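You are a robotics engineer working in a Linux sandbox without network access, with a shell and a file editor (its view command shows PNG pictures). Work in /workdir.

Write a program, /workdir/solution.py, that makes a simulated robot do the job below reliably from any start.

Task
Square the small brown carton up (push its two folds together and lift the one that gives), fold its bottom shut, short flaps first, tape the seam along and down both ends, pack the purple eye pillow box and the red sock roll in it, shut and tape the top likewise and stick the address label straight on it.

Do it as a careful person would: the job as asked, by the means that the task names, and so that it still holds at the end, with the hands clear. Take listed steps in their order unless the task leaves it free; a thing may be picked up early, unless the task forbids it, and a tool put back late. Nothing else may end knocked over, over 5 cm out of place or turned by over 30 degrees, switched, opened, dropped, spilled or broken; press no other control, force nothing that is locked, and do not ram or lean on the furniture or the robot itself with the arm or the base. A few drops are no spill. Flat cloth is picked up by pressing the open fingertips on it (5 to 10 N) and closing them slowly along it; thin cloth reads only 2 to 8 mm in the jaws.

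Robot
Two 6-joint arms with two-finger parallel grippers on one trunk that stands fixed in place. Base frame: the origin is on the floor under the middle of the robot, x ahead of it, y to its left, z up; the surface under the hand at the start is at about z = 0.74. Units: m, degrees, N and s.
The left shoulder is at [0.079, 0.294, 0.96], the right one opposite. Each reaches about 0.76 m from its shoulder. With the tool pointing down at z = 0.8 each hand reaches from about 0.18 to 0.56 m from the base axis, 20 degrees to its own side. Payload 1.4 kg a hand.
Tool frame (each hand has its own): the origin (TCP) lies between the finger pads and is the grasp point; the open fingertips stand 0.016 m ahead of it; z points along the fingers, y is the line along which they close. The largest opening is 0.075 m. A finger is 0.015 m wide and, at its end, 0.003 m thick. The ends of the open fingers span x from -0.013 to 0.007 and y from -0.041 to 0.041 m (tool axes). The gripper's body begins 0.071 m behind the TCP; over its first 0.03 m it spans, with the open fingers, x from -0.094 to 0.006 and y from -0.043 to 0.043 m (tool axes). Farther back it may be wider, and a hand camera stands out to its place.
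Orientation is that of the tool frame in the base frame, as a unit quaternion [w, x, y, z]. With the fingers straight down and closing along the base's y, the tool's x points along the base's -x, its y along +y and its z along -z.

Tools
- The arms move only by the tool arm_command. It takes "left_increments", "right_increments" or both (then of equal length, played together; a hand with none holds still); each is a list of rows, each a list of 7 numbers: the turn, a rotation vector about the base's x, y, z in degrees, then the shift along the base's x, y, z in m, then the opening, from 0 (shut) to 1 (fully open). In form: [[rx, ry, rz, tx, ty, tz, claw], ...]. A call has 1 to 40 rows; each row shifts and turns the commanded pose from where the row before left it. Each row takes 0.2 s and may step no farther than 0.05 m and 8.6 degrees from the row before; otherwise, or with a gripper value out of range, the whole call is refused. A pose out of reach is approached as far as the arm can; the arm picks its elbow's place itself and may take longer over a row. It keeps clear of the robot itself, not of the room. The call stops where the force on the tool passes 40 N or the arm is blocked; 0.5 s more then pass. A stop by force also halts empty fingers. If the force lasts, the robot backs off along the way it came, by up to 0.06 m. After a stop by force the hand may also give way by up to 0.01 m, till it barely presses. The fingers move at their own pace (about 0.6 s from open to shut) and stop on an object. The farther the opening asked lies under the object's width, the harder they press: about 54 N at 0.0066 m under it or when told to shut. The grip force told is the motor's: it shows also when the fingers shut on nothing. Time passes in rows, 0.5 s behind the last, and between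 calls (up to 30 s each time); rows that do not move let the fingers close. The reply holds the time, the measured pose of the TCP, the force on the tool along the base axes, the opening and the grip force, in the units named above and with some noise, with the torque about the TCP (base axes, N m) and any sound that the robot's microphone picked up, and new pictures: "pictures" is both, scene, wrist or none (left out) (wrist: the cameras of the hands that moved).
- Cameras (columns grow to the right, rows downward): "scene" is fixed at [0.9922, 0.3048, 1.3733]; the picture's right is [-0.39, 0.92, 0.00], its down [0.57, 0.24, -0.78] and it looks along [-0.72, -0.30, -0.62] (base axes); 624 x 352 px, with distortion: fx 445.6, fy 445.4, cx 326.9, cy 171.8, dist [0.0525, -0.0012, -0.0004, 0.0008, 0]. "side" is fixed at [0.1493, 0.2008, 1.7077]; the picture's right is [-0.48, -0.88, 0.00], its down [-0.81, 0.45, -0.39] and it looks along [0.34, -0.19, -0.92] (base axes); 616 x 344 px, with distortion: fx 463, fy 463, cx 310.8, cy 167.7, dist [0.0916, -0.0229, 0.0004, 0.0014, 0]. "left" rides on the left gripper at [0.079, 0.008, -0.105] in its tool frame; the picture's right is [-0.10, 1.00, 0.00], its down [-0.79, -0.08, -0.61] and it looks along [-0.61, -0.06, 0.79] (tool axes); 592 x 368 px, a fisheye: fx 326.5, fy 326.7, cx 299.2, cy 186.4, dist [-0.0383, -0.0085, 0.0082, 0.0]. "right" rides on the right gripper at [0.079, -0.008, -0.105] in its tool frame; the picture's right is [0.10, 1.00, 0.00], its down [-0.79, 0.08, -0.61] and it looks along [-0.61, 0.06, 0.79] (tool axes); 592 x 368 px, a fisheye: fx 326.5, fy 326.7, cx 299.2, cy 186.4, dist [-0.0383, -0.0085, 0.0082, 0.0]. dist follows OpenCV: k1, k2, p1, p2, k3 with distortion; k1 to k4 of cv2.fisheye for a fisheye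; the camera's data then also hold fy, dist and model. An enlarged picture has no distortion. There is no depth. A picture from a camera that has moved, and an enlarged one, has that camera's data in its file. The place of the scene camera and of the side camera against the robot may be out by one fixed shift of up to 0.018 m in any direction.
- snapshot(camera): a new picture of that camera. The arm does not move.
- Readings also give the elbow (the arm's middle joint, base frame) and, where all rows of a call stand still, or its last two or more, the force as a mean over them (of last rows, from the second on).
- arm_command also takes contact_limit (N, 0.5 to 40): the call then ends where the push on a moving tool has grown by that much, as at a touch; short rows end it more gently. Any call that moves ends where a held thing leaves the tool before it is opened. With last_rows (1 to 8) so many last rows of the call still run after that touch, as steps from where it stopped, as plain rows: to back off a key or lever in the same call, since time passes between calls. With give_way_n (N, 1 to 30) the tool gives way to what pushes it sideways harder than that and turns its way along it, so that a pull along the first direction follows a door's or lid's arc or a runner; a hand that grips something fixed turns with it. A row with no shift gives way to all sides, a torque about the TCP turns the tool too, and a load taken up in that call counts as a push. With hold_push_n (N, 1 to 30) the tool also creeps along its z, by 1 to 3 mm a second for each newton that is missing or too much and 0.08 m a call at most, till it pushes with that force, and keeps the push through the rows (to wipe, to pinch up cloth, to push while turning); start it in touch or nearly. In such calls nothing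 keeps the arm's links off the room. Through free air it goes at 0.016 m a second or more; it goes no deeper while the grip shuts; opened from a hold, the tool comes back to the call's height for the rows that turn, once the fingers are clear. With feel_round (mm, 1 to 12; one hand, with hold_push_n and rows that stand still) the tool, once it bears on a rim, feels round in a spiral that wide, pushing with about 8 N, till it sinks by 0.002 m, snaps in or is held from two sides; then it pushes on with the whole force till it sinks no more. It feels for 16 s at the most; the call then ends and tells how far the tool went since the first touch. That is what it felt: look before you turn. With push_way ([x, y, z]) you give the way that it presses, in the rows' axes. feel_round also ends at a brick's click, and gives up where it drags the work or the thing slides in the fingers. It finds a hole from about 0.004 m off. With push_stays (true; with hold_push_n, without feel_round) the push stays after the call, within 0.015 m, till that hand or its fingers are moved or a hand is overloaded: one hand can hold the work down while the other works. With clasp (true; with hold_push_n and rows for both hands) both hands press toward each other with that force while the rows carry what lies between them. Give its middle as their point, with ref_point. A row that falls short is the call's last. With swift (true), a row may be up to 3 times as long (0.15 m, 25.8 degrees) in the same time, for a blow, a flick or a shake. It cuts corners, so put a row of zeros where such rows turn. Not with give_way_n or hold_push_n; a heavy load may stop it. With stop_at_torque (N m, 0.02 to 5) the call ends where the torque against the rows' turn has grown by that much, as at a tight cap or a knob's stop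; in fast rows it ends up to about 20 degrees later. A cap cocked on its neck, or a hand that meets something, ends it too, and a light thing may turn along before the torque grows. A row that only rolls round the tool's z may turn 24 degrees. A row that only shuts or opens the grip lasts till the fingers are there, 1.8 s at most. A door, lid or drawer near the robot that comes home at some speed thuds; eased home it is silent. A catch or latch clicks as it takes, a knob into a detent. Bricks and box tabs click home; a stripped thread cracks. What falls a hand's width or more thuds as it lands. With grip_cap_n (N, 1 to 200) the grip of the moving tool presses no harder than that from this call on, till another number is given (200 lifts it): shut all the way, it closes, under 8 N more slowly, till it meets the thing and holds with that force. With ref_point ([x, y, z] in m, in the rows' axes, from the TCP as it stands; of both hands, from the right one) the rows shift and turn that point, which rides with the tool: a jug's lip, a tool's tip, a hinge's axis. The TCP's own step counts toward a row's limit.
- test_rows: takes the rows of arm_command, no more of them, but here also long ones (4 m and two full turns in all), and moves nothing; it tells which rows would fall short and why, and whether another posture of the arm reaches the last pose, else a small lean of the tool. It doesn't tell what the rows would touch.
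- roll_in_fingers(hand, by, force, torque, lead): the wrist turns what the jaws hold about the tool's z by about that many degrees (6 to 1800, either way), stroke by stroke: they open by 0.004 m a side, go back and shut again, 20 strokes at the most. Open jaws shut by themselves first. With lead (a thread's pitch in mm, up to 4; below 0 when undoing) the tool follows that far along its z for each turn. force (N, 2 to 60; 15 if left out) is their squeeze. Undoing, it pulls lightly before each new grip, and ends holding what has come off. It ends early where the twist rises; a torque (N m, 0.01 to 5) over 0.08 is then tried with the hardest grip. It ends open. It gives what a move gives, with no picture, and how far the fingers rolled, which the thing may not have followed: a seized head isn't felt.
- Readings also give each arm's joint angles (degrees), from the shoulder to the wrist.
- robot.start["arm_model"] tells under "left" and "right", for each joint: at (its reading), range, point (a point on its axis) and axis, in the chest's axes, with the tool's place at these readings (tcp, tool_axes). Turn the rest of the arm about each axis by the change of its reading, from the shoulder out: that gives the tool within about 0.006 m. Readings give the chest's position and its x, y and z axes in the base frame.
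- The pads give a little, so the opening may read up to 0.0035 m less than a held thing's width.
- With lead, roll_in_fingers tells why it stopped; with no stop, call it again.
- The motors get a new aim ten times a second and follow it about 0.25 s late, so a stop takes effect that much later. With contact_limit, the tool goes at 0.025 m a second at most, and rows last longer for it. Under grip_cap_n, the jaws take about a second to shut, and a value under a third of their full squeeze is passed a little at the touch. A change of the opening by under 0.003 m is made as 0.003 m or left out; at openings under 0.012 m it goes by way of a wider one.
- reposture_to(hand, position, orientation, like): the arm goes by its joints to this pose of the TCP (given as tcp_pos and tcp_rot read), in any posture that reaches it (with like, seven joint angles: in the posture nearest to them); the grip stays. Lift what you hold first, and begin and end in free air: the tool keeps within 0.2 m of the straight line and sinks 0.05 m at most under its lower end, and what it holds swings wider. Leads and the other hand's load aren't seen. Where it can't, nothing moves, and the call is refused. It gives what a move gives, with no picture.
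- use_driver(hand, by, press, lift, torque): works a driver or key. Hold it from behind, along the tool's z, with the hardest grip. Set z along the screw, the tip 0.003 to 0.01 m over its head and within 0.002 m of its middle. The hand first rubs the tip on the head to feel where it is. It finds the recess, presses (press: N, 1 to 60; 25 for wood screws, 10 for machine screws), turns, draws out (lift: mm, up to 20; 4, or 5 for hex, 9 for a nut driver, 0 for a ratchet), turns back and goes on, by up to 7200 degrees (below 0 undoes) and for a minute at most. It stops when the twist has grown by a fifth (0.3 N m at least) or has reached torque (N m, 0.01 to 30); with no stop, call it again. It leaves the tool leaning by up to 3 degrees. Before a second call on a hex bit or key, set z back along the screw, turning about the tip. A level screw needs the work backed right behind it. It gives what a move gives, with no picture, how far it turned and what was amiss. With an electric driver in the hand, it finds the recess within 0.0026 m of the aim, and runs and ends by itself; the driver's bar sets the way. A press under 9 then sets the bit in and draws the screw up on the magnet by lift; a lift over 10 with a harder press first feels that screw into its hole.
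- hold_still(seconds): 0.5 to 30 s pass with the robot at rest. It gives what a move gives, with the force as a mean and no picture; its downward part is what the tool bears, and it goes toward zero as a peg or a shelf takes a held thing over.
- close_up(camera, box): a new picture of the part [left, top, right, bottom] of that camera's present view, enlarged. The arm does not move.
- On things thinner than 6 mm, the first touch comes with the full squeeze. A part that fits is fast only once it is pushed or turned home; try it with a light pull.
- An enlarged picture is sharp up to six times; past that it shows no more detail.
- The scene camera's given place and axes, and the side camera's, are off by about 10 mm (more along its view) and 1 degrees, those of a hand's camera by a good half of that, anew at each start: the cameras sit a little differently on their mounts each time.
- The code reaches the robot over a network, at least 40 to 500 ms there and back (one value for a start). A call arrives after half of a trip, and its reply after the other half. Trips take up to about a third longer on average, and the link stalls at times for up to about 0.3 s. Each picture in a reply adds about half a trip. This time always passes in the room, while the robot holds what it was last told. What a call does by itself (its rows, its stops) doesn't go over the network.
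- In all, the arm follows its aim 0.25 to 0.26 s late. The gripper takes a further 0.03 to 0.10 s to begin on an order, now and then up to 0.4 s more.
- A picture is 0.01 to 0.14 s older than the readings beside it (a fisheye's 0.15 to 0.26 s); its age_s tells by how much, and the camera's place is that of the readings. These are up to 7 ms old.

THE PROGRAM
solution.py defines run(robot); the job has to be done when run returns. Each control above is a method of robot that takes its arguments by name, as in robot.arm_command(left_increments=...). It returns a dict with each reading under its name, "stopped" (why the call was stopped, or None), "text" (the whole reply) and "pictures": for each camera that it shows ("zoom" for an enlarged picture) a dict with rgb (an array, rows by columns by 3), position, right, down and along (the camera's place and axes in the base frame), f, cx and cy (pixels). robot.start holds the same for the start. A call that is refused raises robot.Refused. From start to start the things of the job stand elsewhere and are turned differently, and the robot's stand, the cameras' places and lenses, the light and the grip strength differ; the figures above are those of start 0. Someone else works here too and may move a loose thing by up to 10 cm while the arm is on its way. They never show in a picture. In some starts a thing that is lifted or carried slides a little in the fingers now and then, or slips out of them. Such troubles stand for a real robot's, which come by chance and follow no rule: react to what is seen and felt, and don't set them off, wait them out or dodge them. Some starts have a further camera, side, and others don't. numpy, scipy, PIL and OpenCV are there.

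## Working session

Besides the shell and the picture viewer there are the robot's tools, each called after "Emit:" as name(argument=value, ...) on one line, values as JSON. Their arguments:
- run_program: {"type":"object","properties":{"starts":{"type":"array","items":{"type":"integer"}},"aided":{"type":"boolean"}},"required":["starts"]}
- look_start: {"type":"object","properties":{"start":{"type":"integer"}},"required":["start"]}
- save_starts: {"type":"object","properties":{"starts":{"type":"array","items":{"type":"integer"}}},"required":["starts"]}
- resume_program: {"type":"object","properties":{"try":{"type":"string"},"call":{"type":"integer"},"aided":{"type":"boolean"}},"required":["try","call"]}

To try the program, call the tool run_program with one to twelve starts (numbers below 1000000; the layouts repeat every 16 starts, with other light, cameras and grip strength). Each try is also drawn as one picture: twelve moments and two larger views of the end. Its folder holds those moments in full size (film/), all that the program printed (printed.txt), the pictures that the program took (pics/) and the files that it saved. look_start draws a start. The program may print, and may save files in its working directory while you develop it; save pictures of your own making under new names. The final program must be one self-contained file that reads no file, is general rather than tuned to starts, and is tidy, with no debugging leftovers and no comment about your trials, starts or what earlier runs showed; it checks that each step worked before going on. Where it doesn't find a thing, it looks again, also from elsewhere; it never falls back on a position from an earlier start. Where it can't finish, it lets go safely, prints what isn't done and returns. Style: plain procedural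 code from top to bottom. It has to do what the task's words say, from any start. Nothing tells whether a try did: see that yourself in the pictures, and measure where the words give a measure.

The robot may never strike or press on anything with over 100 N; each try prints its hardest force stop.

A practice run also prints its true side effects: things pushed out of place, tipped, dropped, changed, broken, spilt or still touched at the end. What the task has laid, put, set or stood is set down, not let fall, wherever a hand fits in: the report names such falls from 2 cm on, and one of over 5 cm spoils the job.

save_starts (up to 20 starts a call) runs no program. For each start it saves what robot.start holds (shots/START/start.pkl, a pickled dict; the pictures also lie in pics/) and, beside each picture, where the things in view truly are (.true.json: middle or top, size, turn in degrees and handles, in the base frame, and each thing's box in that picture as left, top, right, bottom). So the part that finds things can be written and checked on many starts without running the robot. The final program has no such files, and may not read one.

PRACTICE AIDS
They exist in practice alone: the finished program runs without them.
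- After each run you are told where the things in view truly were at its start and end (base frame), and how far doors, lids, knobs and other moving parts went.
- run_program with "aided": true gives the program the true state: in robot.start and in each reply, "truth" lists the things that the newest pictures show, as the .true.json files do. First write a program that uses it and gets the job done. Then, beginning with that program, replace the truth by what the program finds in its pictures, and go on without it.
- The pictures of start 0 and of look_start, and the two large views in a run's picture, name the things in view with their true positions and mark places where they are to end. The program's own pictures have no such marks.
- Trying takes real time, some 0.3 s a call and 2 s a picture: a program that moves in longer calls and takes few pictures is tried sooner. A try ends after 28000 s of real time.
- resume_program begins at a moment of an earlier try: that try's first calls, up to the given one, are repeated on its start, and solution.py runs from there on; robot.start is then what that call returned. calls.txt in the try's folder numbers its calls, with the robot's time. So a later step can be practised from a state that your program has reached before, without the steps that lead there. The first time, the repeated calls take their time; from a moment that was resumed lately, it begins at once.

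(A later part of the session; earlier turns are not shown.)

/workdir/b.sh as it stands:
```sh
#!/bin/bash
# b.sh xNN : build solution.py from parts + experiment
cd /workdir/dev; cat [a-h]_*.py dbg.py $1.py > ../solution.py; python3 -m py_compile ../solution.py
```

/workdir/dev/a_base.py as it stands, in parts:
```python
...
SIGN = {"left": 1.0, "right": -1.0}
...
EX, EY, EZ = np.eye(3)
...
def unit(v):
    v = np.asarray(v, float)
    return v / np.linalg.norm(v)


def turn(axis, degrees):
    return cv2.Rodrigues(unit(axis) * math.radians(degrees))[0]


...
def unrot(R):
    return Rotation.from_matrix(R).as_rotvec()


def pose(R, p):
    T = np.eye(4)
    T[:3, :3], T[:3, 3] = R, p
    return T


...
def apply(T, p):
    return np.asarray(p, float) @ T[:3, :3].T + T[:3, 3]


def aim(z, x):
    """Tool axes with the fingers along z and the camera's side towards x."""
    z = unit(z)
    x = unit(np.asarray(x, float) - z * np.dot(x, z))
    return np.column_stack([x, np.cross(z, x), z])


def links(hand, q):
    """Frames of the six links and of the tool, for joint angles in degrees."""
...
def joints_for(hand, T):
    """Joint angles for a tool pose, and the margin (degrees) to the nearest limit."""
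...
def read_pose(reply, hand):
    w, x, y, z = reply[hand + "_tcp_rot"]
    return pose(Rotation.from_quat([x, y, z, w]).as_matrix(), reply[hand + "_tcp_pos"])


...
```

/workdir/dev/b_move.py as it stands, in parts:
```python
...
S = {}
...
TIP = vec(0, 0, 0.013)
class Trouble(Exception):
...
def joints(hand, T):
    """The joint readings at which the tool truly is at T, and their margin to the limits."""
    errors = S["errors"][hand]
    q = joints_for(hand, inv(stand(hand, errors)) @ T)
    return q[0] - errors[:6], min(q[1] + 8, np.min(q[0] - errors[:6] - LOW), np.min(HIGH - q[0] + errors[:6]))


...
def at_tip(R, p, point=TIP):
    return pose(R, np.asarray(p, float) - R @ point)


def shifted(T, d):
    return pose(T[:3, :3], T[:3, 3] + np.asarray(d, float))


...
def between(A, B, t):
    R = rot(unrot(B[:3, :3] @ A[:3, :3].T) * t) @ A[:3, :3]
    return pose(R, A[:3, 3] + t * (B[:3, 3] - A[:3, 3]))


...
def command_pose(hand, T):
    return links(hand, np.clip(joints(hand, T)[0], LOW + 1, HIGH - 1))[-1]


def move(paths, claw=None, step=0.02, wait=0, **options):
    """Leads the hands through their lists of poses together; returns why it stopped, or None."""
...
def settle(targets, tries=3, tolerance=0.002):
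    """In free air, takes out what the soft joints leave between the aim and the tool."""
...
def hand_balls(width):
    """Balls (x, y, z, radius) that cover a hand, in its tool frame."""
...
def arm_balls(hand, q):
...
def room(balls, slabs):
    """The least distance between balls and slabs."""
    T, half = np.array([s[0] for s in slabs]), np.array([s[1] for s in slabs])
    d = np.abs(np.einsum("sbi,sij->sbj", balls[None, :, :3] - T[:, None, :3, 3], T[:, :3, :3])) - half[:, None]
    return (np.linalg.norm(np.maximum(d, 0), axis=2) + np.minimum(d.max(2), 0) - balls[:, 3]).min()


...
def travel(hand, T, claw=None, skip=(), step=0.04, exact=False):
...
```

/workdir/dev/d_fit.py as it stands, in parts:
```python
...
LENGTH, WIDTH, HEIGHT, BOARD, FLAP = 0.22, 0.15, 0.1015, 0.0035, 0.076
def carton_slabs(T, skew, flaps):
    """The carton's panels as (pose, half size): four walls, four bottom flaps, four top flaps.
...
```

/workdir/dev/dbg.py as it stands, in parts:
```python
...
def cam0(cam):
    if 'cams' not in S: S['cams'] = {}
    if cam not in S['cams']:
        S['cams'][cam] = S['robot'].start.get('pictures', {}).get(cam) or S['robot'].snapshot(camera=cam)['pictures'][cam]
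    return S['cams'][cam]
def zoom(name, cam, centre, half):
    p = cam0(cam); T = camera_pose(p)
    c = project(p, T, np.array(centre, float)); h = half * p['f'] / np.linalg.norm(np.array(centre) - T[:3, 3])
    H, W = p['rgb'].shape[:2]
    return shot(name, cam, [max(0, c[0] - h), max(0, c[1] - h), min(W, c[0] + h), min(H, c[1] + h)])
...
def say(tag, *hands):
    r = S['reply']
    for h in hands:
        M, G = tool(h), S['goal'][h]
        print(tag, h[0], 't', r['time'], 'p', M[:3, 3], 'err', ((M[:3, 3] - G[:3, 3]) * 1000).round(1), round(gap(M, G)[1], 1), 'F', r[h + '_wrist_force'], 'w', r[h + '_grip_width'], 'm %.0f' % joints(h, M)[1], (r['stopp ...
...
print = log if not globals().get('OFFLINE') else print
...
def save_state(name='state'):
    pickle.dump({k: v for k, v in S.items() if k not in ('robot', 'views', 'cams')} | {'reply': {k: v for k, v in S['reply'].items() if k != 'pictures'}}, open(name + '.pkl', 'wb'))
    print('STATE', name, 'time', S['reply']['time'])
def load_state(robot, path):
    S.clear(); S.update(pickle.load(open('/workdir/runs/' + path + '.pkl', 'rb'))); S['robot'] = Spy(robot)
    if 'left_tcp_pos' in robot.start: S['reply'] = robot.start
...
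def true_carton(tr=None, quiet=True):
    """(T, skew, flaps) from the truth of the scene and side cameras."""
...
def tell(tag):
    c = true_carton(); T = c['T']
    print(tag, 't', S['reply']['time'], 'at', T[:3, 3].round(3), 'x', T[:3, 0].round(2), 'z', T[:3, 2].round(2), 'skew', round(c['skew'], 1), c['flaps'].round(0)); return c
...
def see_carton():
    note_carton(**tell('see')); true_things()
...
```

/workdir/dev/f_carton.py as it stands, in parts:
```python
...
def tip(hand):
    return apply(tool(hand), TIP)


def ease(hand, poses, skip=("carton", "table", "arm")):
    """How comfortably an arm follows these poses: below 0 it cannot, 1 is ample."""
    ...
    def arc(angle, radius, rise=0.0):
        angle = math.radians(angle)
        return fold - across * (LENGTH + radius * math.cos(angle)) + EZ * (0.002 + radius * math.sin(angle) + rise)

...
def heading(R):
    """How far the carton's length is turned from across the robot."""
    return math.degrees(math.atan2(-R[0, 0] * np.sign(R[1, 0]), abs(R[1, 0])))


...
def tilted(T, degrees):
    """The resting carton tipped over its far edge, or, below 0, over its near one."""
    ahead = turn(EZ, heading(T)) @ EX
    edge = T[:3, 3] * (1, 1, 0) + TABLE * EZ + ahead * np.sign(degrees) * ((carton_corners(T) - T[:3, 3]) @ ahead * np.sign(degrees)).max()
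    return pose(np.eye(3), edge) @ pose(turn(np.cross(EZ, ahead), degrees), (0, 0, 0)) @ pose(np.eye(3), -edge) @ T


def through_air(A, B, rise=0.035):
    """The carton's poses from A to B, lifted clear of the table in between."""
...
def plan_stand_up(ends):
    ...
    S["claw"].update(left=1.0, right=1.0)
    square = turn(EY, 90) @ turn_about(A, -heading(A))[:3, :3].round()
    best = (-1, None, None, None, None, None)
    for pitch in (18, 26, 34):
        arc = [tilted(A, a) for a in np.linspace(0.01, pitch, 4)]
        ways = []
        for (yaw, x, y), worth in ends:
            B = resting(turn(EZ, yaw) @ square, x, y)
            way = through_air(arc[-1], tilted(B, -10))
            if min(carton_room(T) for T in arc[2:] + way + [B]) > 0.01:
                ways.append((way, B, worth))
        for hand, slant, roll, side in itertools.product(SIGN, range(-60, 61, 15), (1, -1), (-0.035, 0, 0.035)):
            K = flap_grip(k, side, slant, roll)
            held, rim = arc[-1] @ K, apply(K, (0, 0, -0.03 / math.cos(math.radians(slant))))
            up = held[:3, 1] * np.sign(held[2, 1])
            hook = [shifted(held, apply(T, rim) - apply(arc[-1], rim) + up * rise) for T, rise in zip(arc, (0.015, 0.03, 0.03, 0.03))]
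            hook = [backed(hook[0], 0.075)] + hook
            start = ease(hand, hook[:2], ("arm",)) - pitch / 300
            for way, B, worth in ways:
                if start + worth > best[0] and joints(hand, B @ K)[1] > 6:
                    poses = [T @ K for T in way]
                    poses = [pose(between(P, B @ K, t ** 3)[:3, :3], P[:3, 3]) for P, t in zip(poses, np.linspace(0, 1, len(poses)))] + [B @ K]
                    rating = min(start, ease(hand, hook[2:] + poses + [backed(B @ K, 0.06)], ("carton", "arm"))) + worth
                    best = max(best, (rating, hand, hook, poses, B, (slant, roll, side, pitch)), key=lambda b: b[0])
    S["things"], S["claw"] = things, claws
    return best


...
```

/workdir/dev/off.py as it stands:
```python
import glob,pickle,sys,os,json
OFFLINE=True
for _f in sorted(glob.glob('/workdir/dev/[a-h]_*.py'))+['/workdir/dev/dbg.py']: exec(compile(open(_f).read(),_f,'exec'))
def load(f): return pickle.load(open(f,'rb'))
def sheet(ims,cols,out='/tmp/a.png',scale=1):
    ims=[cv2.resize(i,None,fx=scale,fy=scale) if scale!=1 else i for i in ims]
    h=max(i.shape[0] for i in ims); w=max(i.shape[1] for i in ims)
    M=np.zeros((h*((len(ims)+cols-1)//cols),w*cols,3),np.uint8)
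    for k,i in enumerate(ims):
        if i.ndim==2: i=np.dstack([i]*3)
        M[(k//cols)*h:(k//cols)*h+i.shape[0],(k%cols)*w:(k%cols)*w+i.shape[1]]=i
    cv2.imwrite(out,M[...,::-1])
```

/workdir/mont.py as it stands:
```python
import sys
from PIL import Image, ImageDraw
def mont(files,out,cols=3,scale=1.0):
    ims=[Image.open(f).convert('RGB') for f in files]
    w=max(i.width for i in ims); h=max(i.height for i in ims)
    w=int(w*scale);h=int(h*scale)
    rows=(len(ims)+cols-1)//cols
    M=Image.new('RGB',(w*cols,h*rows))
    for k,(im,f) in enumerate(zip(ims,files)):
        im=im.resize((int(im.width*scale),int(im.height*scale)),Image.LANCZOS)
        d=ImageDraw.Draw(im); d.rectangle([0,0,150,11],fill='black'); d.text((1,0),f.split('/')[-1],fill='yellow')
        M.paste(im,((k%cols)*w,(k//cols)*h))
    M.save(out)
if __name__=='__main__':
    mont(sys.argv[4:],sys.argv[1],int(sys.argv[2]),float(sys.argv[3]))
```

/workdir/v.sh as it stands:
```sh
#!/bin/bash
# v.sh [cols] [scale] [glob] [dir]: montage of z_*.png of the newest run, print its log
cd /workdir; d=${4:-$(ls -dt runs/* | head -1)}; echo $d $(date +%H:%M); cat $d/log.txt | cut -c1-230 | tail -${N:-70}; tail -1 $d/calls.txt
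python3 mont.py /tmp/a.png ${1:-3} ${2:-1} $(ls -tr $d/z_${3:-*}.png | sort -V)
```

```bash
cd /workdir
grep -E "170.0|170.8" runs/037_start0/calls.txt; cd dev; python3 - <<'E'
s=open('f_carton.py').read()
s=s.replace("through_air(arc[-1], tilted(B, -10))","through_air(arc[-1], B)")
s=s.replace("""                    poses = [pose(between(P, B @ K, t ** 3)[:3, :3], P[:3, 3]) for P, t in zip(poses, np.linspace(0, 1, len(poses)))] + [B @ K]
""","")
open('f_carton.py','w').write(s)
E
cat > g_flaps.py <<'E'


# ---------------------------------------------------------------- folding flaps

def upper_end():
    return int(S["carton"]["T"][2, 2] > 0)


def flap_point(k, angle, out, along=0.0, over=0.0):
    """A point over the outer face of flap k at that angle, so far out from its crease and along it."""
    flaps = np.zeros(8)
    flaps[k] = angle
    F = carton_slabs(S["carton"]["T"], S["carton"]["skew"], flaps)[4 + k][0]
    return apply(F, (along, (BOARD / 2 + over) * (1 if k < 4 else -1), out - FLAP / 2))


def stances(hand, points, scenes, skip=("carton",), leans=(0, 15, 30, 45), wanted=None):
    """Tool axes, best first, with which the fingertips pass these points while the rest of the hand clears each scene."""
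    shell = hand_balls(0.075 * S["claw"][hand])
    shell = shell[shell[:, 2] < -0.015]
    found = []
    for lean in leans:
        for azimuth, roll in itertools.product(range(0, 360, 30) if lean else [0], range(0, 360, 15)):
            R = turn(turn(EZ, azimuth) @ EY, lean) @ turn(EZ, roll + heading(S["carton"]["T"])) @ aim(-EZ, -EX)
            worth = wanted(R) if wanted else 0
            poses = [at_tip(R, p) for p in points]
            if worth > -1 and min(joints(hand, T)[1] for T in (poses[0], poses[-1])) > 8:
                free = min(room(np.c_[apply(T, shell[:, :3]), shell[:, 3]], scene) for T, scene in zip(poses, scenes))
                if free > 0.002:
                    found.append((min(ease(hand, poses, skip + ("arm",)), free / 0.012) + worth, R))
    return sorted(found, key=lambda f: -f[0])


def both_stances(points, scenes, **options):
    """The best tool axes for both hands at once, which also keep the arms apart."""
    found = {hand: stances(hand, points[hand], scenes, **options)[:25] for hand in SIGN}
    balls = {hand: [[arm_balls(hand, joints(hand, at_tip(R, p))[0]) for p in points[hand][1::2]] for _, R in found[hand]] for hand in SIGN}
    best = (-1, None)
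    for (i, (a, left)), (j, (b, right)) in itertools.product(enumerate(found["left"]), enumerate(found["right"])):
        if min(a, b) + 0.1 * (a + b) > best[0]:
            apart = min((np.linalg.norm(p[:, None, :3] - q[None, :, :3], axis=2) - p[:, None, 3] - q[None, :, 3]).min()
                        for p, q in zip(balls["left"][i], balls["right"][j]))
            best = max(best, (min(a, b, apart / 0.025) + 0.1 * (a + b), dict(left=left, right=right)), key=lambda o: o[0])
    if best[0] < 0:
        raise Trouble("the hands cannot reach the flaps")
    print("stances", best[0], {h: (R[:, 2].round(2), R[:, 0].round(2)) for h, R in best[1].items()})
    return best[1]


def flap_pair(short):
    """The upper short or long flaps, by the hand that each is nearer to."""
    pair = sorted((4 * upper_end() + int(short) + n for n in (0, 2)), key=lambda k: flap_point(k, 0, 0)[1])
    return dict(right=pair[0], left=pair[1])


def scene_with(pair, angle):
    flaps = np.array(S["carton"]["flaps"], float)
    flaps[list(pair.values())] = angle
    return carton_slabs(S["carton"]["T"], S["carton"]["skew"], flaps)


def fold_pair(short, last, out=0.055):
    """Folds two facing flaps in at once, so that the pushes cancel, and stays on them."""
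    pair = flap_pair(short)
    S["claw"].update(left=0.0, right=0.0)
    angles = np.linspace(0, last, 4)
    R = both_stances({h: [flap_point(k, a, out, over=0.004) for a in angles] for h, k in pair.items()}, [scene_with(pair, a) for a in angles])

    def at(angle, over=0.004):
        return {h: at_tip(R[h], flap_point(k, angle, out, over=over)) for h, k in pair.items()}

    for hand, T in at(0, 0.025).items():
        travel(hand, T, 0.0)
    move(at(0, 0.015))
    settle(at(0, 0.015))
    return at
E
cat > x23.py <<'E'
def run(robot):
    load_state(robot,'037_start0/state'); cam0('scene'); see_carton()
    t=time.time(); at=fold_pair(True,135); print(time.time()-t); c=S['carton']['T'][:3,3]+(0,0,0.07)
    for a in (0,15,30,45,60,90,120,140):
        move(at(a),step=0.008); tell(a); say('',*SIGN)
        if a in (30,140): zoom(a,'scene',c,0.2)
    move(at(90,0.05),step=0.02); tell('off'); robot.hold_still(seconds=5); tell('later')
    move(at(100)); move(at(140),step=0.008); robot.hold_still(seconds=10); tell('held')
    move(at(90,0.05),step=0.02); tell('off'); robot.hold_still(seconds=10); see_carton(); save_state(); zoom(200,'scene',c,0.2)
E
cd ..; ./b.sh x23
```

```text
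102 170.0 s arm_command
105 170.8 s close_up
```

Emit:
resume_program(try="037_start0", call=102, aided=true)

```text
start 0: the program ran to its end; ended at 236 s after 53 calls; force stops 0; side effects: none; picture: runs/038_start0/film.png
truly, at the start (base frame, m): small brown carton middle [0.44, 0.015, 0.742], turned -90.0 degrees; purple eye pillow box middle [0.338, 0.28, 0.758], turned -84.0 degrees; small brown carton inside top [0.395, 0.015, 0.818], turned -90.0 degrees; red sock roll middle [0.37, -0.32, 0.76], turned -86.0 degrees; address label middle [0.52, 0.305, 0.815], turned -90.0 degrees; small brown carton back bottom flap middle [0.351, -0.135, 0.751], turned to 0.0 degrees (shut 90.0, open 0.0); small brown carton back wall middle [0.44, -0.135, 0.751], turned to 178.0 degrees (shut 90.0, open 0.0); small brown carton front bottom flap middle [0.351, 0.015, 0.742], turned to 0.0 degrees (shut 90.0, open 0.0); small brown carton left bottom flap middle [0.355, 0.05, 0.748], turned to 0.0 degrees (shut 90.0, open 0.0); small brown carton left wall middle [0.44, 0.05, 0.748], turned to 2.0 degrees (shut 90.0, open 0.0); label feeder middle [0.546, 0.305, 0.777], turned -90.0 degrees; small brown carton back top flap middle [0.529, -0.135, 0.751], turned to 0.0 degrees (shut 90.0, open 0.0); small brown carton right top flap middle [0.525, -0.17, 0.744], turned to -0.0 degrees (shut 90.0, open 0.0); small brown carton left top flap middle [0.525, 0.05, 0.748], turned to 0.0 degrees (shut 90.0, open 0.0); small brown carton front top flap middle [0.529, 0.015, 0.742], turned to 0.0 degrees (shut 90.0, open 0.0); red tape gun middle [0.459, -0.448, 0.769], turned 5.0 degrees
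truly, at the end (base frame, m): small brown carton middle [0.316, -0.053, 0.866], turned -43.0 degrees; purple eye pillow box middle [0.338, 0.28, 0.758], turned -84.0 degrees; small brown carton inside top [0.368, 0.004, 0.911], turned -43.0 degrees; red sock roll middle [0.37, -0.32, 0.76], turned -86.0 degrees; address label middle [0.52, 0.305, 0.815], turned -90.0 degrees; small brown carton right bottom flap middle [0.448, -0.07, 0.951], turned to 8.6 degrees (shut 90.0, open 0.0); small brown carton front bottom flap middle [0.316, -0.053, 0.955], turned to 0.5 degrees (shut 90.0, open 0.0); small brown carton back bottom flap middle [0.424, 0.057, 0.955], turned to 0.1 degrees (shut 90.0, open 0.0); small brown carton left bottom flap middle [0.307, 0.058, 0.939], turned to 46.8 degrees (shut 90.0, open 0.0); small brown carton right wall middle [0.452, -0.074, 0.866], turned to 87.9 degrees (shut 90.0, open 0.0); small brown carton back wall middle [0.424, 0.057, 0.866], turned to 92.1 degrees (shut 90.0, open 0.0); small brown carton left wall middle [0.287, 0.078, 0.866], turned to 87.9 degrees (shut 90.0, open 0.0); small brown carton right top flap middle [0.452, -0.074, 0.782], turned to 0.0 degrees (shut 90.0, open 0.0); small brown carton front top flap middle [0.316, -0.053, 0.778], turned to 0.3 degrees (shut 90.0, open 0.0); small brown carton back top flap middle [0.423, 0.056, 0.778], turned to 1.3 degrees (shut 90.0, open 0.0); small brown carton left top flap middle [0.288, 0.077, 0.782], turned to 1.3 degrees (shut 90.0, open 0.0)
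truly, parts that move: small brown carton back bottom flap turns from 90 (shut) to 0 (open) degrees: 0 at the start, -1.5 to 6.8 on the way, 0.1 at the end; small brown carton back wall turns from 90 (shut) to 0 (open) degrees: 178 at the start, 89.5 to 178 on the way, 92.1 at the end; small brown carton front bottom flap turns from 90 (shut) to 0 (open) degrees: 0 at the start, -4.3 to 0.5 on the way, 0.5 at the end; small brown carton left bottom flap turns from 90 (shut) to 0 (open) degrees: 0 at the start, 0 to 74.5 on the way, 46.8 at the end; small brown carton left wall turns from 90 (shut) to 0 (open) degrees: 2 at the start, 2 to 90.5 on the way, 87.9 at the end; small brown carton back top flap turns from 90 (shut) to 0 (open) degrees: 0 at the start, 0 to 4.1 on the way, 1.3 at the end; small brown carton right top flap turns from 90 (shut) to 0 (open) degrees: -0 at the start, -0 to -0 on the way, 0 at the end; small brown carton left top flap turns from 90 (shut) to 0 (open) degrees: 0 at the start, 0 to 1.3 on the way, 1.3 at the end
```

```bash
cd /workdir; ./v.sh 3 0.7 2>/dev/null
```

```text
runs/038_start0 22:09
see t 170.0 at [ 0.412 -0.04   0.866] x [-0.73  0.68 -0.  ] z [ 0. -0. -1.] skew 87.0 [ 0. -0.  0. -0.  1.  1.  2. -0.]
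stances 0.4607049336608489 {'left': (array([ 0.5 , -0.  , -0.87]), array([-0.83, -0.29, -0.48])), 'right': (array([ 0.22,  0.13, -0.97]), array([-0.87,  0.48, -0.14]))}
8.908162593841553
0 t 185.6 at [ 0.411 -0.038  0.866] x [-0.73  0.69 -0.  ] z [ 0. -0. -1.] skew 86.9 [ 0.  0.  0.  1.  1.  1.  2. -0.]
 l t 185.6 p [0.3195 0.0397 0.9783] err [-3.   1.5 -1.6] 0.3 F [-4.1, 5.4, -3.7] w 0.0 m 32 
 r t 185.6 p [ 0.4967 -0.1277  0.9754] err [-0.3 -2.9 -5.8] 1.2 F [7.0, 0.5, 2.0] w 0.0 m 14 
15 t 187.2 at [ 0.411 -0.038  0.866] x [-0.73  0.69 -0.  ] z [ 0.  0. -1.] skew 85.8 [ 0.  5.  0.  6.  1.  1.  2. -0.]
 l t 187.2 p [0.3246 0.0336 0.978 ] err [-7.9  5.8 -1.5] 1.3 F [-4.3, 4.5, -1.0] w 0.0 m 30 
 r t 187.2 p [ 0.4922 -0.1226  0.9758] err [ 5.2 -8.2 -5. ] 1.0 F [9.7, 2.1, 2.4] w 0.0 m 17 
30 t 188.9 at [ 0.411 -0.038  0.866] x [-0.73  0.69 -0.  ] z [ 0. -0. -1.] skew 85.8 [ 0. 13.  0.  9.  1.  1.  2. -0.]
 l t 188.9 p [0.3297 0.0283 0.9743] err [-12.4  10.4  -1.1] 2.6 F [-6.5, 6.9, -1.9] w 0.0 m 29 
 r t 188.9 p [ 0.4893 -0.1194  0.9752] err [ 11.9 -15.1  -1.5] 2.9 F [7.7, -1.6, 3.0] w 0.0 m 20 
45 t 190.8 at [ 0.411 -0.037  0.866] x [-0.73  0.68  0.  ] z [-0.  0. -1.] skew 85.4 [ 0. 22.  0. 13.  1.  1.  2. -0.]
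 l t 190.8 p [0.3349 0.0222 0.9695] err [-15.7  13.2   1.6] 3.3 F [-7.4, 7.0, -0.2] w 0.0 m 29 
 r t 190.8 p [ 0.4878 -0.115   0.9731] err [ 19.  -19.5   3.9] 4.8 F [7.4, -2.0, 5.6] w 0.0 m 23 
60 t 192.4 at [ 0.411 -0.036  0.866] x [-0.74  0.67 -0.  ] z [ 0. -0. -1.] skew 84.8 [-1. 35.  0. 17.  1.  1.  2. -0.]
 l t 192.4 p [0.3416 0.0163 0.9614] err [-16.   14.5   4. ] 3.4 F [-6.2, 5.6, 2.9] w 0.0 m 30 
 r t 192.4 p [ 0.4879 -0.1101  0.9697] err [ 25.9 -21.8  11. ] 6.6 F [8.3, -2.4, 3.9] w 0.0 m 27 
90 t 194.5 at [ 0.412 -0.035  0.866] x [-0.74  0.67 -0.  ] z [ 0. -0. -1.] skew 84.7 [-4. 59.  0. 22.  0.  1.  3. -0.]
 l t 194.5 p [0.3507 0.0076 0.9479] err [-13.9  13.1  17.3] 2.6 F [-3.9, 3.8, 8.9] w 0.0 m 34 
 r t 194.5 p [ 0.4935 -0.1057  0.9526] err [ 38.5 -24.8  20.6] 9.7 F [11.2, -5.0, 7.8] w 0.0 m 35 
120 t 196.5 at [ 0.376 -0.006  0.866] x [-0.75  0.66  0.  ] z [ 0.  0. -1.] skew 89.1 [-1. 65.  0.  9.  0.  1.  1. -0.]
 l t 196.5 p [ 0.3625 -0.0042  0.9129] err [ 1.  -1.8 10.5] 1.3 F [-1.1, 0.9, 2.7] w 0.0 m 45 
 r t 196.5 p [ 0.4729 -0.0875  0.9201] err [14.8 -3.3 16.4] 4.6 F [-1.5, 0.4, 1.9] w 0.0 m 39 
140 t 198.3 at [ 0.376 -0.006  0.866] x [-0.75  0.66  0.  ] z [-0.  0. -1.] skew 89.2 [-1. 65.  0. 10.  0.  1.  1. -0.]
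 l t 198.3 p [ 0.3649 -0.0133  0.9116] err [ 10.8 -18.7  25.2] 5.8 F [3.8, -3.2, 9.5] w 0.0 m 52 
 r t 198.3 p [ 0.4672 -0.0929  0.8965] err [ 1.7 -1.   8.7] 1.4 F [-0.5, 0.2, 1.9] w 0.0 m 40 
off t 200.9 at [0.371 0.    0.866] x [-0.74  0.67 -0.  ] z [ 0. -0. -1.] skew 89.1 [ 0. 48.  0.  8.  0.  1.  1.  0.]
later t 200.9 at [0.371 0.    0.866] x [-0.74  0.67 -0.  ] z [ 0. -0. -1.] skew 89.1 [ 0. 48.  0.  8.  0.  1.  1.  0.]
held t 210.7 at [0.37  0.001 0.867] x [-0.74  0.67  0.  ] z [-0.  0. -1.] skew 88.8 [ 0. 48.  0.  9.  0.  1.  1.  0.]
off t 223.6 at [0.368 0.004 0.866] x [-0.74  0.68 -0.  ] z [-0. -0. -1.] skew 87.9 [ 0. 47.  0.  9.  0.  1.  1.  0.]
see t 223.6 at [0.368 0.004 0.866] x [-0.74  0.68 -0.  ] z [-0. -0. -1.] skew 87.9 [ 0. 47.  0.  9.  0.  1.  1.  0.]
STATE state time 223.6
155 235.6 s close_up
```

View /tmp/a.png

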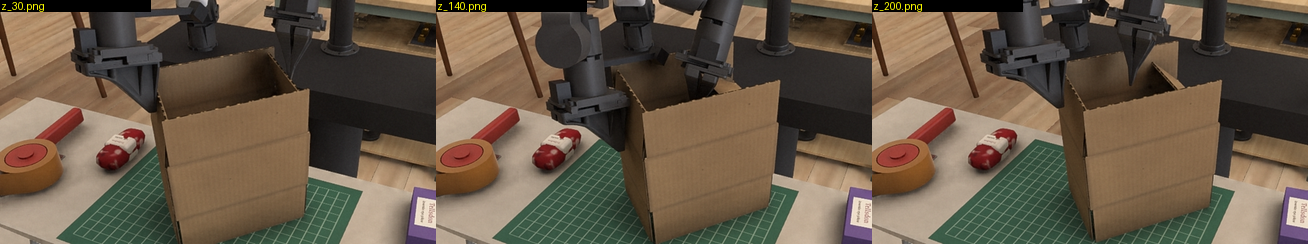

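```bash
cd /workdir
cd dev; cat >> dbg.py <<'E'
_move=move
def move(paths,*a,**k):
    out=_move(paths,*a,**k); r=S['reply']
    if not out and not globals().get('OFFLINE'):
        with open('stiff.txt','a') as f:
            for h in paths: f.write(' '.join(str(x) for x in np.r_[SIGN[h],joints_for(h,S.get('told',{}).get(h,command_pose(h,S['goal'][h])))[0],joints_for(h,read_pose(r,h))[0],r[h+'_wrist_force'],r[h+'_moment']])+'\n')
    return out
E
cat > x23.py <<'E'
def run(robot):
    load_state(robot,'037_start0/state'); cam0('scene'); see_carton()
    at=fold_pair(True,135,0.06); c=S['carton']['T'][:3,3]+(0,0,0.07); pair=flap_pair(True)
    lead={h:0.0 for h in SIGN}
    def normal(h,a): return unit(flap_point(pair[h],a,0.06,over=-1)-flap_point(pair[h],a,0.06))
    for a in (0,5,10,20,30,45,60,75,90,105,120,135,135):
        T=at(a); move({h:shifted(T[h],lead[h]*normal(h,a)) for h in SIGN},step=0.008)
        for h in SIGN: lead[h]=np.clip(lead[h]+(apply(T[h],TIP)-tip(h))@normal(h,a),0,0.05)
        c_=true_carton(); print(a,c_['T'][:2,3].round(3),round(c_['skew']),c_['flaps'].round(0),[(round(lead[h]*1000),((tip(h)-apply(T[h],TIP))*1000).round(0).tolist(),S['reply'][h+'_wrist_force']) for h in SIGN])
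        if a in (45,135): zoom(a,'scene',c,0.2)
    move(at(90,0.05),step=0.02); tell('off'); robot.hold_still(seconds=10); see_carton(); save_state(); zoom(200,'scene',c,0.2)
E
cd ..; ./b.sh x23
```

```text
(no output)
```

Emit:
resume_program(try="037_start0", call=102, aided=true)

```text
start 0: the program ran to its end; ended at 219 s after 58 calls; force stops 0; side effects: none; picture: runs/039_start0/film.png
truly, at the start (base frame, m): small brown carton middle [0.44, 0.015, 0.742], turned -90.0 degrees; purple eye pillow box middle [0.338, 0.28, 0.758], turned -84.0 degrees; small brown carton inside top [0.395, 0.015, 0.818], turned -90.0 degrees; red sock roll middle [0.37, -0.32, 0.76], turned -86.0 degrees; address label middle [0.52, 0.305, 0.815], turned -90.0 degrees; small brown carton back bottom flap middle [0.351, -0.135, 0.751], turned to 0.0 degrees (shut 90.0, open 0.0); small brown carton back wall middle [0.44, -0.135, 0.751], turned to 178.0 degrees (shut 90.0, open 0.0); small brown carton front bottom flap middle [0.351, 0.015, 0.742], turned to 0.0 degrees (shut 90.0, open 0.0); small brown carton left bottom flap middle [0.355, 0.05, 0.748], turned to 0.0 degrees (shut 90.0, open 0.0); small brown carton left wall middle [0.44, 0.05, 0.748], turned to 2.0 degrees (shut 90.0, open 0.0); label feeder middle [0.546, 0.305, 0.777], turned -90.0 degrees; small brown carton back top flap middle [0.529, -0.135, 0.751], turned to 0.0 degrees (shut 90.0, open 0.0); small brown carton right top flap middle [0.525, -0.17, 0.744], turned to -0.0 degrees (shut 90.0, open 0.0); small brown carton left top flap middle [0.525, 0.05, 0.748], turned to 0.0 degrees (shut 90.0, open 0.0); small brown carton front top flap middle [0.529, 0.015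, 0.742], turned to 0.0 degrees (shut 90.0, open 0.0); red tape gun middle [0.459, -0.448, 0.769], turned 5.0 degrees
truly, at the end (base frame, m): small brown carton middle [0.36, -0.099, 0.866], turned -44.0 degrees; purple eye pillow box middle [0.338, 0.28, 0.758], turned -84.0 degrees; small brown carton inside top [0.413, -0.044, 0.911], turned -44.0 degrees; red sock roll middle [0.37, -0.32, 0.76], turned -86.0 degrees; address label middle [0.52, 0.305, 0.815], turned -90.0 degrees; small brown carton left bottom flap middle [0.361, 0.005, 0.921], turned to 78.6 degrees (shut 90.0, open 0.0); small brown carton right bottom flap middle [0.471, -0.097, 0.924], turned to 73.9 degrees (shut 90.0, open 0.0); small brown carton back bottom flap middle [0.472, 0.008, 0.955], turned to -1.5 degrees (shut 90.0, open 0.0); small brown carton front bottom flap middle [0.36, -0.099, 0.955], turned to -1.0 degrees (shut 90.0, open 0.0); small brown carton left wall middle [0.335, 0.032, 0.866], turned to 87.6 degrees (shut 90.0, open 0.0); small brown carton right wall middle [0.496, -0.123, 0.866], turned to 87.6 degrees (shut 90.0, open 0.0); small brown carton back wall middle [0.471, 0.008, 0.866], turned to 92.4 degrees (shut 90.0, open 0.0); small brown carton left top flap middle [0.336, 0.031, 0.782], turned to 1.3 degrees (shut 90.0, open 0.0); small brown carton right top flap middle [0.496, -0.123, 0.782], turned to -0.0 degrees (shut 90.0, open 0.0); small brown carton back top flap middle [0.471, 0.007, 0.778], turned to 0.9 degrees (shut 90.0, open 0.0); small brown carton front top flap middle [0.361, -0.098, 0.778], turned to 1.1 degrees (shut 90.0, open 0.0)
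truly, parts that move: small brown carton back bottom flap turns from 90 (shut) to 0 (open) degrees: 0 at the start, -1.6 to 0.1 on the way, -1.5 at the end; small brown carton back wall turns from 90 (shut) to 0 (open) degrees: 178 at the start, 92.4 to 178 on the way, 92.4 at the end; small brown carton front bottom flap turns from 90 (shut) to 0 (open) degrees: 0 at the start, -1 to 0.3 on the way, -1 at the end; small brown carton left bottom flap turns from 90 (shut) to 0 (open) degrees: 0 at the start, 0 to 137.9 on the way, 78.6 at the end; small brown carton left wall turns from 90 (shut) to 0 (open) degrees: 2 at the start, 2 to 87.6 on the way, 87.6 at the end; small brown carton back top flap turns from 90 (shut) to 0 (open) degrees: 0 at the start, 0 to 1.8 on the way, 0.9 at the end; small brown carton right top flap turns from 90 (shut) to 0 (open) degrees: -0 at the start, -0 to -0 on the way, -0 at the end; small brown carton left top flap turns from 90 (shut) to 0 (open) degrees: 0 at the start, 0 to 1.3 on the way, 1.3 at the end
```

```bash
cd /workdir; ./v.sh 3 0.7 2>/dev/null; cat > dev/t16.py <<'E'
from off import *
D=np.vstack([np.loadtxt(f) for f in glob.glob('/workdir/runs/*/stiff.txt')])
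X,Y=[],[]
for d in D:
    h='left' if d[0]>0 else 'right'; qc,q=d[1:7],d[7:13]; T=links(h,q)[-1]
    J=np.column_stack([np.r_[(lambda P:np.r_[P[:3,3]-T[:3,3],unrot(P[:3,:3]@T[:3,:3].T)])(links(h,q+e*0.01)[-1])]/math.radians(0.01) for e in np.eye(6)])
    X.append(np.radians(qc-q)); Y.append(-J.T@d[13:19])
X,Y=np.array(X),np.array(Y)
for j in range(6):
    p=np.polyfit(X[:,j],Y[:,j],1); print(j,p.round(2),'resid',np.std(Y[:,j]-np.polyval(p,X[:,j])).round(3),'range',Y[:,j].min().round(2),Y[:,j].max().round(2))
E
cd dev; python3 t16.py
```

```text
runs/039_start0 22:11
see t 170.0 at [ 0.412 -0.04   0.866] x [-0.73  0.68 -0.  ] z [ 0. -0. -1.] skew 87.0 [ 0. -0.  0. -0.  1.  1.  2. -0.]
stances 0.2818836361608358 {'left': (array([ 0.43, -0.25, -0.87]), array([-0.86,  0.16, -0.48])), 'right': (array([ 0.22,  0.13, -0.97]), array([-0.87,  0.48, -0.14]))}
0 [ 0.411 -0.039] 87 [ 0. -0.  0.  0.  1.  1.  2. -0.] [(5, [-4.0, 4.0, -3.0], [-2.4, 3.1, -2.8]), (1, [0.0, -2.0, 3.0], [-3.1, -1.6, -2.4])]
5 [ 0.413 -0.04 ] 87 [ 0.  4.  0.  3.  1.  1.  2. -0.] [(8, [-2.0, 2.0, -5.0], [-4.7, 5.4, -2.1]), (6, [3.0, -3.0, 3.0], [6.9, 0.8, 2.9])]
10 [ 0.412 -0.04 ] 86 [ 0.  7.  0.  7.  1.  1.  2. -0.] [(11, [-3.0, 3.0, -7.0], [-4.2, 5.3, -2.6]), (11, [3.0, -4.0, 3.0], [9.0, 1.1, 3.0])]
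20 [ 0.412 -0.04 ] 86 [ 0. 13.  0. 12.  1.  1.  2. -0.] [(16, [-6.0, 6.0, -10.0], [-7.4, 6.8, -1.2]), (22, [7.0, -7.0, 4.0], [7.0, -0.7, 3.1])]
30 [ 0.412 -0.04 ] 86 [ 0. 22.  0. 26.  1.  1.  2. -0.] [(20, [-9.0, 10.0, -16.0], [-7.3, 7.1, -0.3]), (27, [6.0, -2.0, 2.0], [5.6, -1.4, 3.3])]
45 [ 0.412 -0.04 ] 86 [-0. 40. -0. 43.  1.  1.  2. -0.] [(19, [-11.0, 11.0, -17.0], [-5.8, 6.1, 1.5]), (29, [9.0, 2.0, -2.0], [9.0, 0.6, 5.9])]
60 [ 0.413 -0.041] 86 [-1. 57. -1. 62.  1.  1.  2. -0.] [(14, [-12.0, 12.0, -15.0], [-4.5, 4.6, 5.0]), (27, [11.0, 2.0, -6.0], [8.8, 0.5, 5.9])]
75 [ 0.414 -0.042] 87 [-1. 70. -2. 75.  1.  1.  2. -0.] [(12, [-13.0, 14.0, -8.0], [-2.0, 3.2, 7.5]), (26, [13.0, -1.0, -4.0], [4.9, -1.3, 4.7])]
90 [ 0.416 -0.043] 87 [-1. 85. -2. 87.  1.  1.  2. -0.] [(13, [-4.0, 6.0, 1.0], [-1.4, 2.0, 6.2]), (25, [14.0, -3.0, -0.0], [0.3, -1.5, 4.1])]
105 [ 0.416 -0.043] 87 [ -1. 100.  -2. 100.   1.   1.   2.  -0.] [(17, [2.0, 0.0, 4.0], [-0.2, 0.0, 4.4]), (24, [14.0, -3.0, 2.0], [-0.2, -1.1, 5.6])]
120 [ 0.416 -0.043] 87 [ -1. 114.  -2. 113.   1.   1.   2.  -0.] [(24, [8.0, -5.0, 3.0], [1.5, -1.2, 4.0]), (25, [14.0, -4.0, 8.0], [-2.2, -0.6, 4.9])]
135 [ 0.416 -0.043] 87 [ -1. 138.  -2. 130.   1.   1.   2.  -0.] [(23, [3.0, -2.0, -5.0], [3.7, -3.4, 2.7]), (24, [13.0, -2.0, 9.0], [-0.1, 1.9, 3.8])]
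135 [ 0.416 -0.043] 87 [ -1. 138.  -2. 130.   1.   1.   2.  -0.] [(22, [4.0, -1.0, -5.0], [3.7, -3.3, 0.3]), (23, [12.0, -3.0, 9.0], [-4.7, -0.9, 3.6])]
off t 206.8 at [ 0.413 -0.043  0.866] x [-0.72  0.69 -0.  ] z [ 0.  0. -1.] skew 87.6 [-1. 79. -2. 74.  1.  1.  1. -0.]
see t 206.8 at [ 0.413 -0.043  0.866] x [-0.72  0.69 -0.  ] z [ 0.  0. -1.] skew 87.6 [-1. 79. -2. 74.  1.  1.  1. -0.]
STATE state time 206.8
160 218.9 s close_up
0 [69.9   0.16] resid 0.255 range -0.78 1.68
1 [30.84  0.11] resid 0.99 range -1.46 2.72
2 [74.8   0.71] resid 1.213 range -2.74 3.69
3 [19.09 -0.  ] resid 1.182 range -2.35 2.81
4 [ 9.97 -0.03] resid 0.083 range -0.58 0.39
5 [1.63 0.  ] resid 0.137 range -0.3 0.36
```

View /tmp/a.png

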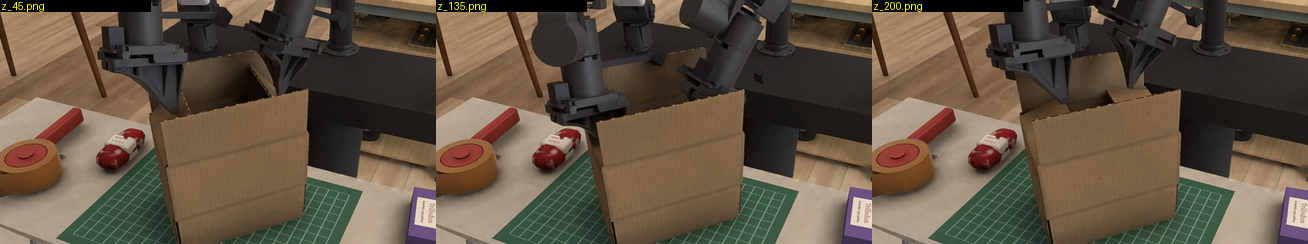

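```bash
cd /workdir/dev; cat > t16.py <<'E'
from off import *
D=np.vstack([np.loadtxt(f) for f in glob.glob('/workdir/runs/*/stiff.txt')])
X,A,B,H=[],[],[],[]
for d in D:
    h='left' if d[0]>0 else 'right'; qc,q=d[1:7],d[7:13]; T=links(h,q)[-1]
    J=np.column_stack([np.r_[(lambda P:np.r_[P[:3,3]-T[:3,3],unrot(P[:3,:3]@T[:3,:3].T)])(links(h,q+e*0.01)[-1])]/math.radians(0.01) for e in np.eye(6)])
    X.append(np.radians(qc-q)); A.append(-J[:3].T@d[13:16]); B.append(-J[3:].T@d[16:19]); H.append(d[0])
X,A,B,H=map(np.array,(X,A,B,H))
for s in (1,-1):
  for j in range(6):
    m=H==s; M=np.column_stack([A[m,j],B[m,j],np.ones(m.sum())]); p=np.linalg.lstsq(M,X[m,j],rcond=None)[0]
    print(s,j,(1/p[:2]).round(1),np.degrees(p[2]).round(2),'resid deg',np.degrees(np.std(X[m,j]-M@p)).round(2),np.degrees(np.std(X[m,j])).round(2))
print(np.c_[np.degrees(X),A+B][H==-1].round(1))
E
python3 t16.py
```

```text
1 0 [-366.3  -90.9] 0.02 resid deg 0.08 0.08
1 1 [131.   20.9] 0.76 resid deg 0.73 0.83
1 2 [136.5 -18.3] -0.47 resid deg 0.6 1.08
1 3 [27.9  2.3] 1.23 resid deg 1.41 2.89
1 4 [   83.4 -2699.8] -0.12 resid deg 0.09 0.1
1 5 [43.4  9.7] 0.25 resid deg 0.31 0.34
-1 0 [ 88.7 -76.5] -0.08 resid deg 0.23 0.58
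-1 1 [47.2  4. ] 0.66 resid deg 0.99 1.43
-1 2 [179.1 -24. ] -0.43 resid deg 0.74 0.99
-1 3 [388.1  50.8] 0.77 resid deg 0.84 0.85
-1 4 [11.4  6. ] 0.21 resid deg 0.51 1.4
-1 5 [-103.6    8. ] -0.13 resid deg 0.27 0.42
[[-0.   1.3 -2.7  1.4 -0.2 -0.1 -0.3 -0.8 -2.2 -2.2 -0.1  0.4]
 [ 0.1 -0.8 -0.9  0.1  0.2 -0.2  0.9  1.   2.8  2.8 -0.2 -0.3]
 [ 0.  -0.3 -0.5  0.3  0.2 -0.2 -0.1 -1.5 -1.5 -0.9 -0.1  0.2]
 [-0.1  0.4 -0.2  0.2 -0.1 -0.2  0.3 -0.2  0.4  0.7 -0.1 -0.1]
 [-0.   0.7 -0.8  0.7 -0.  -0.1  0.9  0.9  1.6  1.5 -0.2 -0.2]
 [ 0.2  0.5 -0.4  0.2  0.2  0.4  0.1 -0.9 -1.2 -0.8 -0.1  0.2]
 [ 0.5 -0.3  1.2 -0.4 -0.2  0.5  0.8  1.   1.9  1.7 -0.1 -0.1]
 [ 0.8 -0.2  1.3 -0.1 -1.1  0.5  1.1  0.9  2.3  2.1 -0.3 -0.2]
 [ 1.3  0.4  1.   0.9 -2.5  0.8  1.5  1.1  2.   1.6 -0.5 -0.1]
 [ 1.3  0.9  1.3  1.3 -3.3  0.7  1.6  1.3  1.9  1.2 -0.5 -0. ]
 [ 1.3  1.7  0.8  2.6 -3.   0.6  1.7  2.4  3.6  2.3 -0.6 -0.2]
 [ 1.1  2.2  0.4  2.8 -2.7  0.4  1.7  2.5  3.7  2.2 -0.5 -0.2]
 [ 0.8  2.3  0.8  1.8 -2.3  0.3  1.6  2.1  2.4  1.2 -0.5 -0. ]
 [ 0.4  3.   0.5  1.4 -1.7 -0.1  0.7  1.8  1.2  0.2 -0.2  0. ]
 [ 0.   3.2  0.5  0.8 -0.9 -0.4  0.5  2.3  1.5  0.1 -0.1 -0.1]
 [-0.1  3.6  0.2  0.4  0.4 -0.3 -0.2  2.   0.8 -0.3  0.2 -0.1]
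 [-0.6  3.7 -0.5  0.5  1.4 -0.6 -0.8  1.7  1.3  0.3  0.4 -0.1]
 [-0.5  3.5 -0.3  0.3  1.4 -0.6 -0.6  1.3 -0.2 -0.9  0.3  0. ]
 [-0.1  0.5 -1.1  0.6  0.1  0.2  0.2 -0.8 -0.7 -0.1 -0.1  0.1]]
```

```bash
cd /workdir; grep -E " 206.8 s" runs/039_start0/calls.txt
cd dev; python3 - <<'E'
s=open('g_flaps.py').read()
a=s.index('def fold_pair')
s=s[:a]+'''def fold_pair(short, last, out):
    """Folds two facing flaps in at once, so that the pushes cancel; the soft arms are led by what they lag."""
    pair = flap_pair(short)
    S["claw"].update(left=0.0, right=0.0)
    angles = np.linspace(0, last, 4)
    R = both_stances({h: [flap_point(k, a, out, over=0.004) for a in angles] for h, k in pair.items()}, [scene_with(pair, a) for a in angles])

    def at(angle, over=0.004):
        return {h: at_tip(R[h], flap_point(k, angle, out, over=over)) for h, k in pair.items()}

    for hand, T in at(0, 0.025).items():
        travel(hand, T, 0.0)
    move(at(0, 0.015))
    settle(at(0, 0.015))
    lead = {h: np.zeros(3) for h in SIGN}
    for angle in [0, 6, 12, 20] + list(range(30, last + 1, 15)) + [last]:
        axes = {h: np.array([unit(flap_point(k, angle, out + d[0], d[1], d[2]) - flap_point(k, angle, out)) for d in np.eye(3)]) for h, k in pair.items()}
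        aims = at(angle)
        move({h: shifted(aims[h], lead[h] @ axes[h]) for h in SIGN}, step=0.008)
        for h in SIGN:
            lead[h] = np.clip(lead[h] + axes[h] @ (apply(aims[h], TIP) - tip(h)) * (0.5, 0.3, 1), (-0.015, -0.01, -0.045), (0.015, 0.01, 0))
        c_=true_carton(); print(angle,c_['T'][:2,3].round(3),round(c_['skew']),c_['flaps'].round(0),[((lead[h]*1000).round(0).tolist(),(axes[h]@(tip(h)-apply(aims[h],TIP))*1000).round(0).tolist()) for h in SIGN])
    return at
'''
open('g_flaps.py','w').write(s)
E
cat > x23.py <<'E'
def run(robot):
    load_state(robot,'039_start0/state'); cam0('scene'); see_carton()
    at=fold_pair(False,90,0.055); c=S['carton']['T'][:3,3]+(0,0,0.07); zoom(0,'scene',c,0.2); G=dict(S['goal']); save_state()
    for wait in (2,10,30,30):
        robot.hold_still(seconds=wait); tell('held')
        move(at(60,0.03),step=0.02); tell('off'); robot.hold_still(seconds=5); tell('off')
        move(at(75),step=0.01); move(G,step=0.01)
    zoom(1,'scene',c,0.2)
E
cd ..; ./b.sh x23
```

```text
154 206.8 s arm_command
```

Emit:
resume_program(try="039_start0", call=154, aided=true)

```text
start 0: the program ran to its end; ended at 362 s after 85 calls; force stops 0; side effects: mail carton is still touched; mail carton back is still touched; mail carton back bottom is still touched; mail carton front bottom is still touched; picture: runs/040_start0/film.png
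truly, at the start (base frame, m): small brown carton middle [0.44, 0.015, 0.742], turned -90.0 degrees; purple eye pillow box middle [0.338, 0.28, 0.758], turned -84.0 degrees; small brown carton inside top [0.395, 0.015, 0.818], turned -90.0 degrees; red sock roll middle [0.37, -0.32, 0.76], turned -86.0 degrees; address label middle [0.52, 0.305, 0.815], turned -90.0 degrees; small brown carton back bottom flap middle [0.351, -0.135, 0.751], turned to 0.0 degrees (shut 90.0, open 0.0); small brown carton back wall middle [0.44, -0.135, 0.751], turned to 178.0 degrees (shut 90.0, open 0.0); small brown carton front bottom flap middle [0.351, 0.015, 0.742], turned to 0.0 degrees (shut 90.0, open 0.0); small brown carton left bottom flap middle [0.355, 0.05, 0.748], turned to 0.0 degrees (shut 90.0, open 0.0); small brown carton left wall middle [0.44, 0.05, 0.748], turned to 2.0 degrees (shut 90.0, open 0.0); label feeder middle [0.546, 0.305, 0.777], turned -90.0 degrees; small brown carton back top flap middle [0.529, -0.135, 0.751], turned to 0.0 degrees (shut 90.0, open 0.0); small brown carton right top flap middle [0.525, -0.17, 0.744], turned to -0.0 degrees (shut 90.0, open 0.0); small brown carton left top flap middle [0.525, 0.05, 0.748], turned to 0.0 degrees (shut 90.0, open 0.0); small brown carton front top flap middle [0.529, 0.015, 0.742], turned to 0.0 degrees (shut 90.0, open 0.0); red tape gun middle [0.459, -0.448, 0.769], turned 5.0 degrees
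truly, at the end (base frame, m): small brown carton middle [0.382, -0.076, 0.866], turned -48.0 degrees; purple eye pillow box middle [0.338, 0.28, 0.758], turned -84.0 degrees; small brown carton inside top [0.439, -0.026, 0.911], turned -48.0 degrees; red sock roll middle [0.37, -0.32, 0.76], turned -86.0 degrees; address label middle [0.52, 0.305, 0.815], turned -90.0 degrees; small brown carton front bottom flap middle [0.382, -0.077, 0.955], turned to 0.5 degrees (shut 90.0, open 0.0); small brown carton back bottom flap middle [0.501, 0.02, 0.955], turned to 0.5 degrees (shut 90.0, open 0.0); small brown carton back wall middle [0.501, 0.021, 0.866], turned to 92.6 degrees (shut 90.0, open 0.0); small brown carton right bottom flap middle [0.492, -0.083, 0.924], turned to 73.8 degrees (shut 90.0, open 0.0); small brown carton left bottom flap middle [0.391, 0.027, 0.921], turned to 78.2 degrees (shut 90.0, open 0.0); small brown carton right wall middle [0.516, -0.112, 0.866], turned to 87.5 degrees (shut 90.0, open 0.0); small brown carton front top flap middle [0.387, -0.072, 0.777], turned to 8.6 degrees (shut 90.0, open 0.0); small brown carton back top flap middle [0.5, 0.02, 0.778], turned to 1.9 degrees (shut 90.0, open 0.0); small brown carton left wall middle [0.367, 0.056, 0.866], turned to 87.5 degrees (shut 90.0, open 0.0); small brown carton right top flap middle [0.516, -0.111, 0.781], turned to 0.0 degrees (shut 90.0, open 0.0); small brown carton left top flap middle [0.368, 0.055, 0.781], turned to 1.3 degrees (shut 90.0, open 0.0)
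truly, parts that move: small brown carton back bottom flap turns from 90 (shut) to 0 (open) degrees: 0 at the start, -1.6 to 11.3 on the way, 0.5 at the end; small brown carton back wall turns from 90 (shut) to 0 (open) degrees: 178 at the start, 88.2 to 178 on the way, 92.6 at the end; small brown carton front bottom flap turns from 90 (shut) to 0 (open) degrees: 0 at the start, -1 to 11.7 on the way, 0.5 at the end; small brown carton left bottom flap turns from 90 (shut) to 0 (open) degrees: 0 at the start, 0 to 137.9 on the way, 78.2 at the end; small brown carton left wall turns from 90 (shut) to 0 (open) degrees: 2 at the start, 2 to 91.8 on the way, 87.5 at the end; small brown carton back top flap turns from 90 (shut) to 0 (open) degrees: 0 at the start, 0 to 13.7 on the way, 1.9 at the end; small brown carton right top flap turns from 90 (shut) to 0 (open) degrees: -0 at the start, -0 to -0 on the way, 0 at the end; small brown carton left top flap turns from 90 (shut) to 0 (open) degrees: 0 at the start, 0 to 1.3 on the way, 1.3 at the end
```

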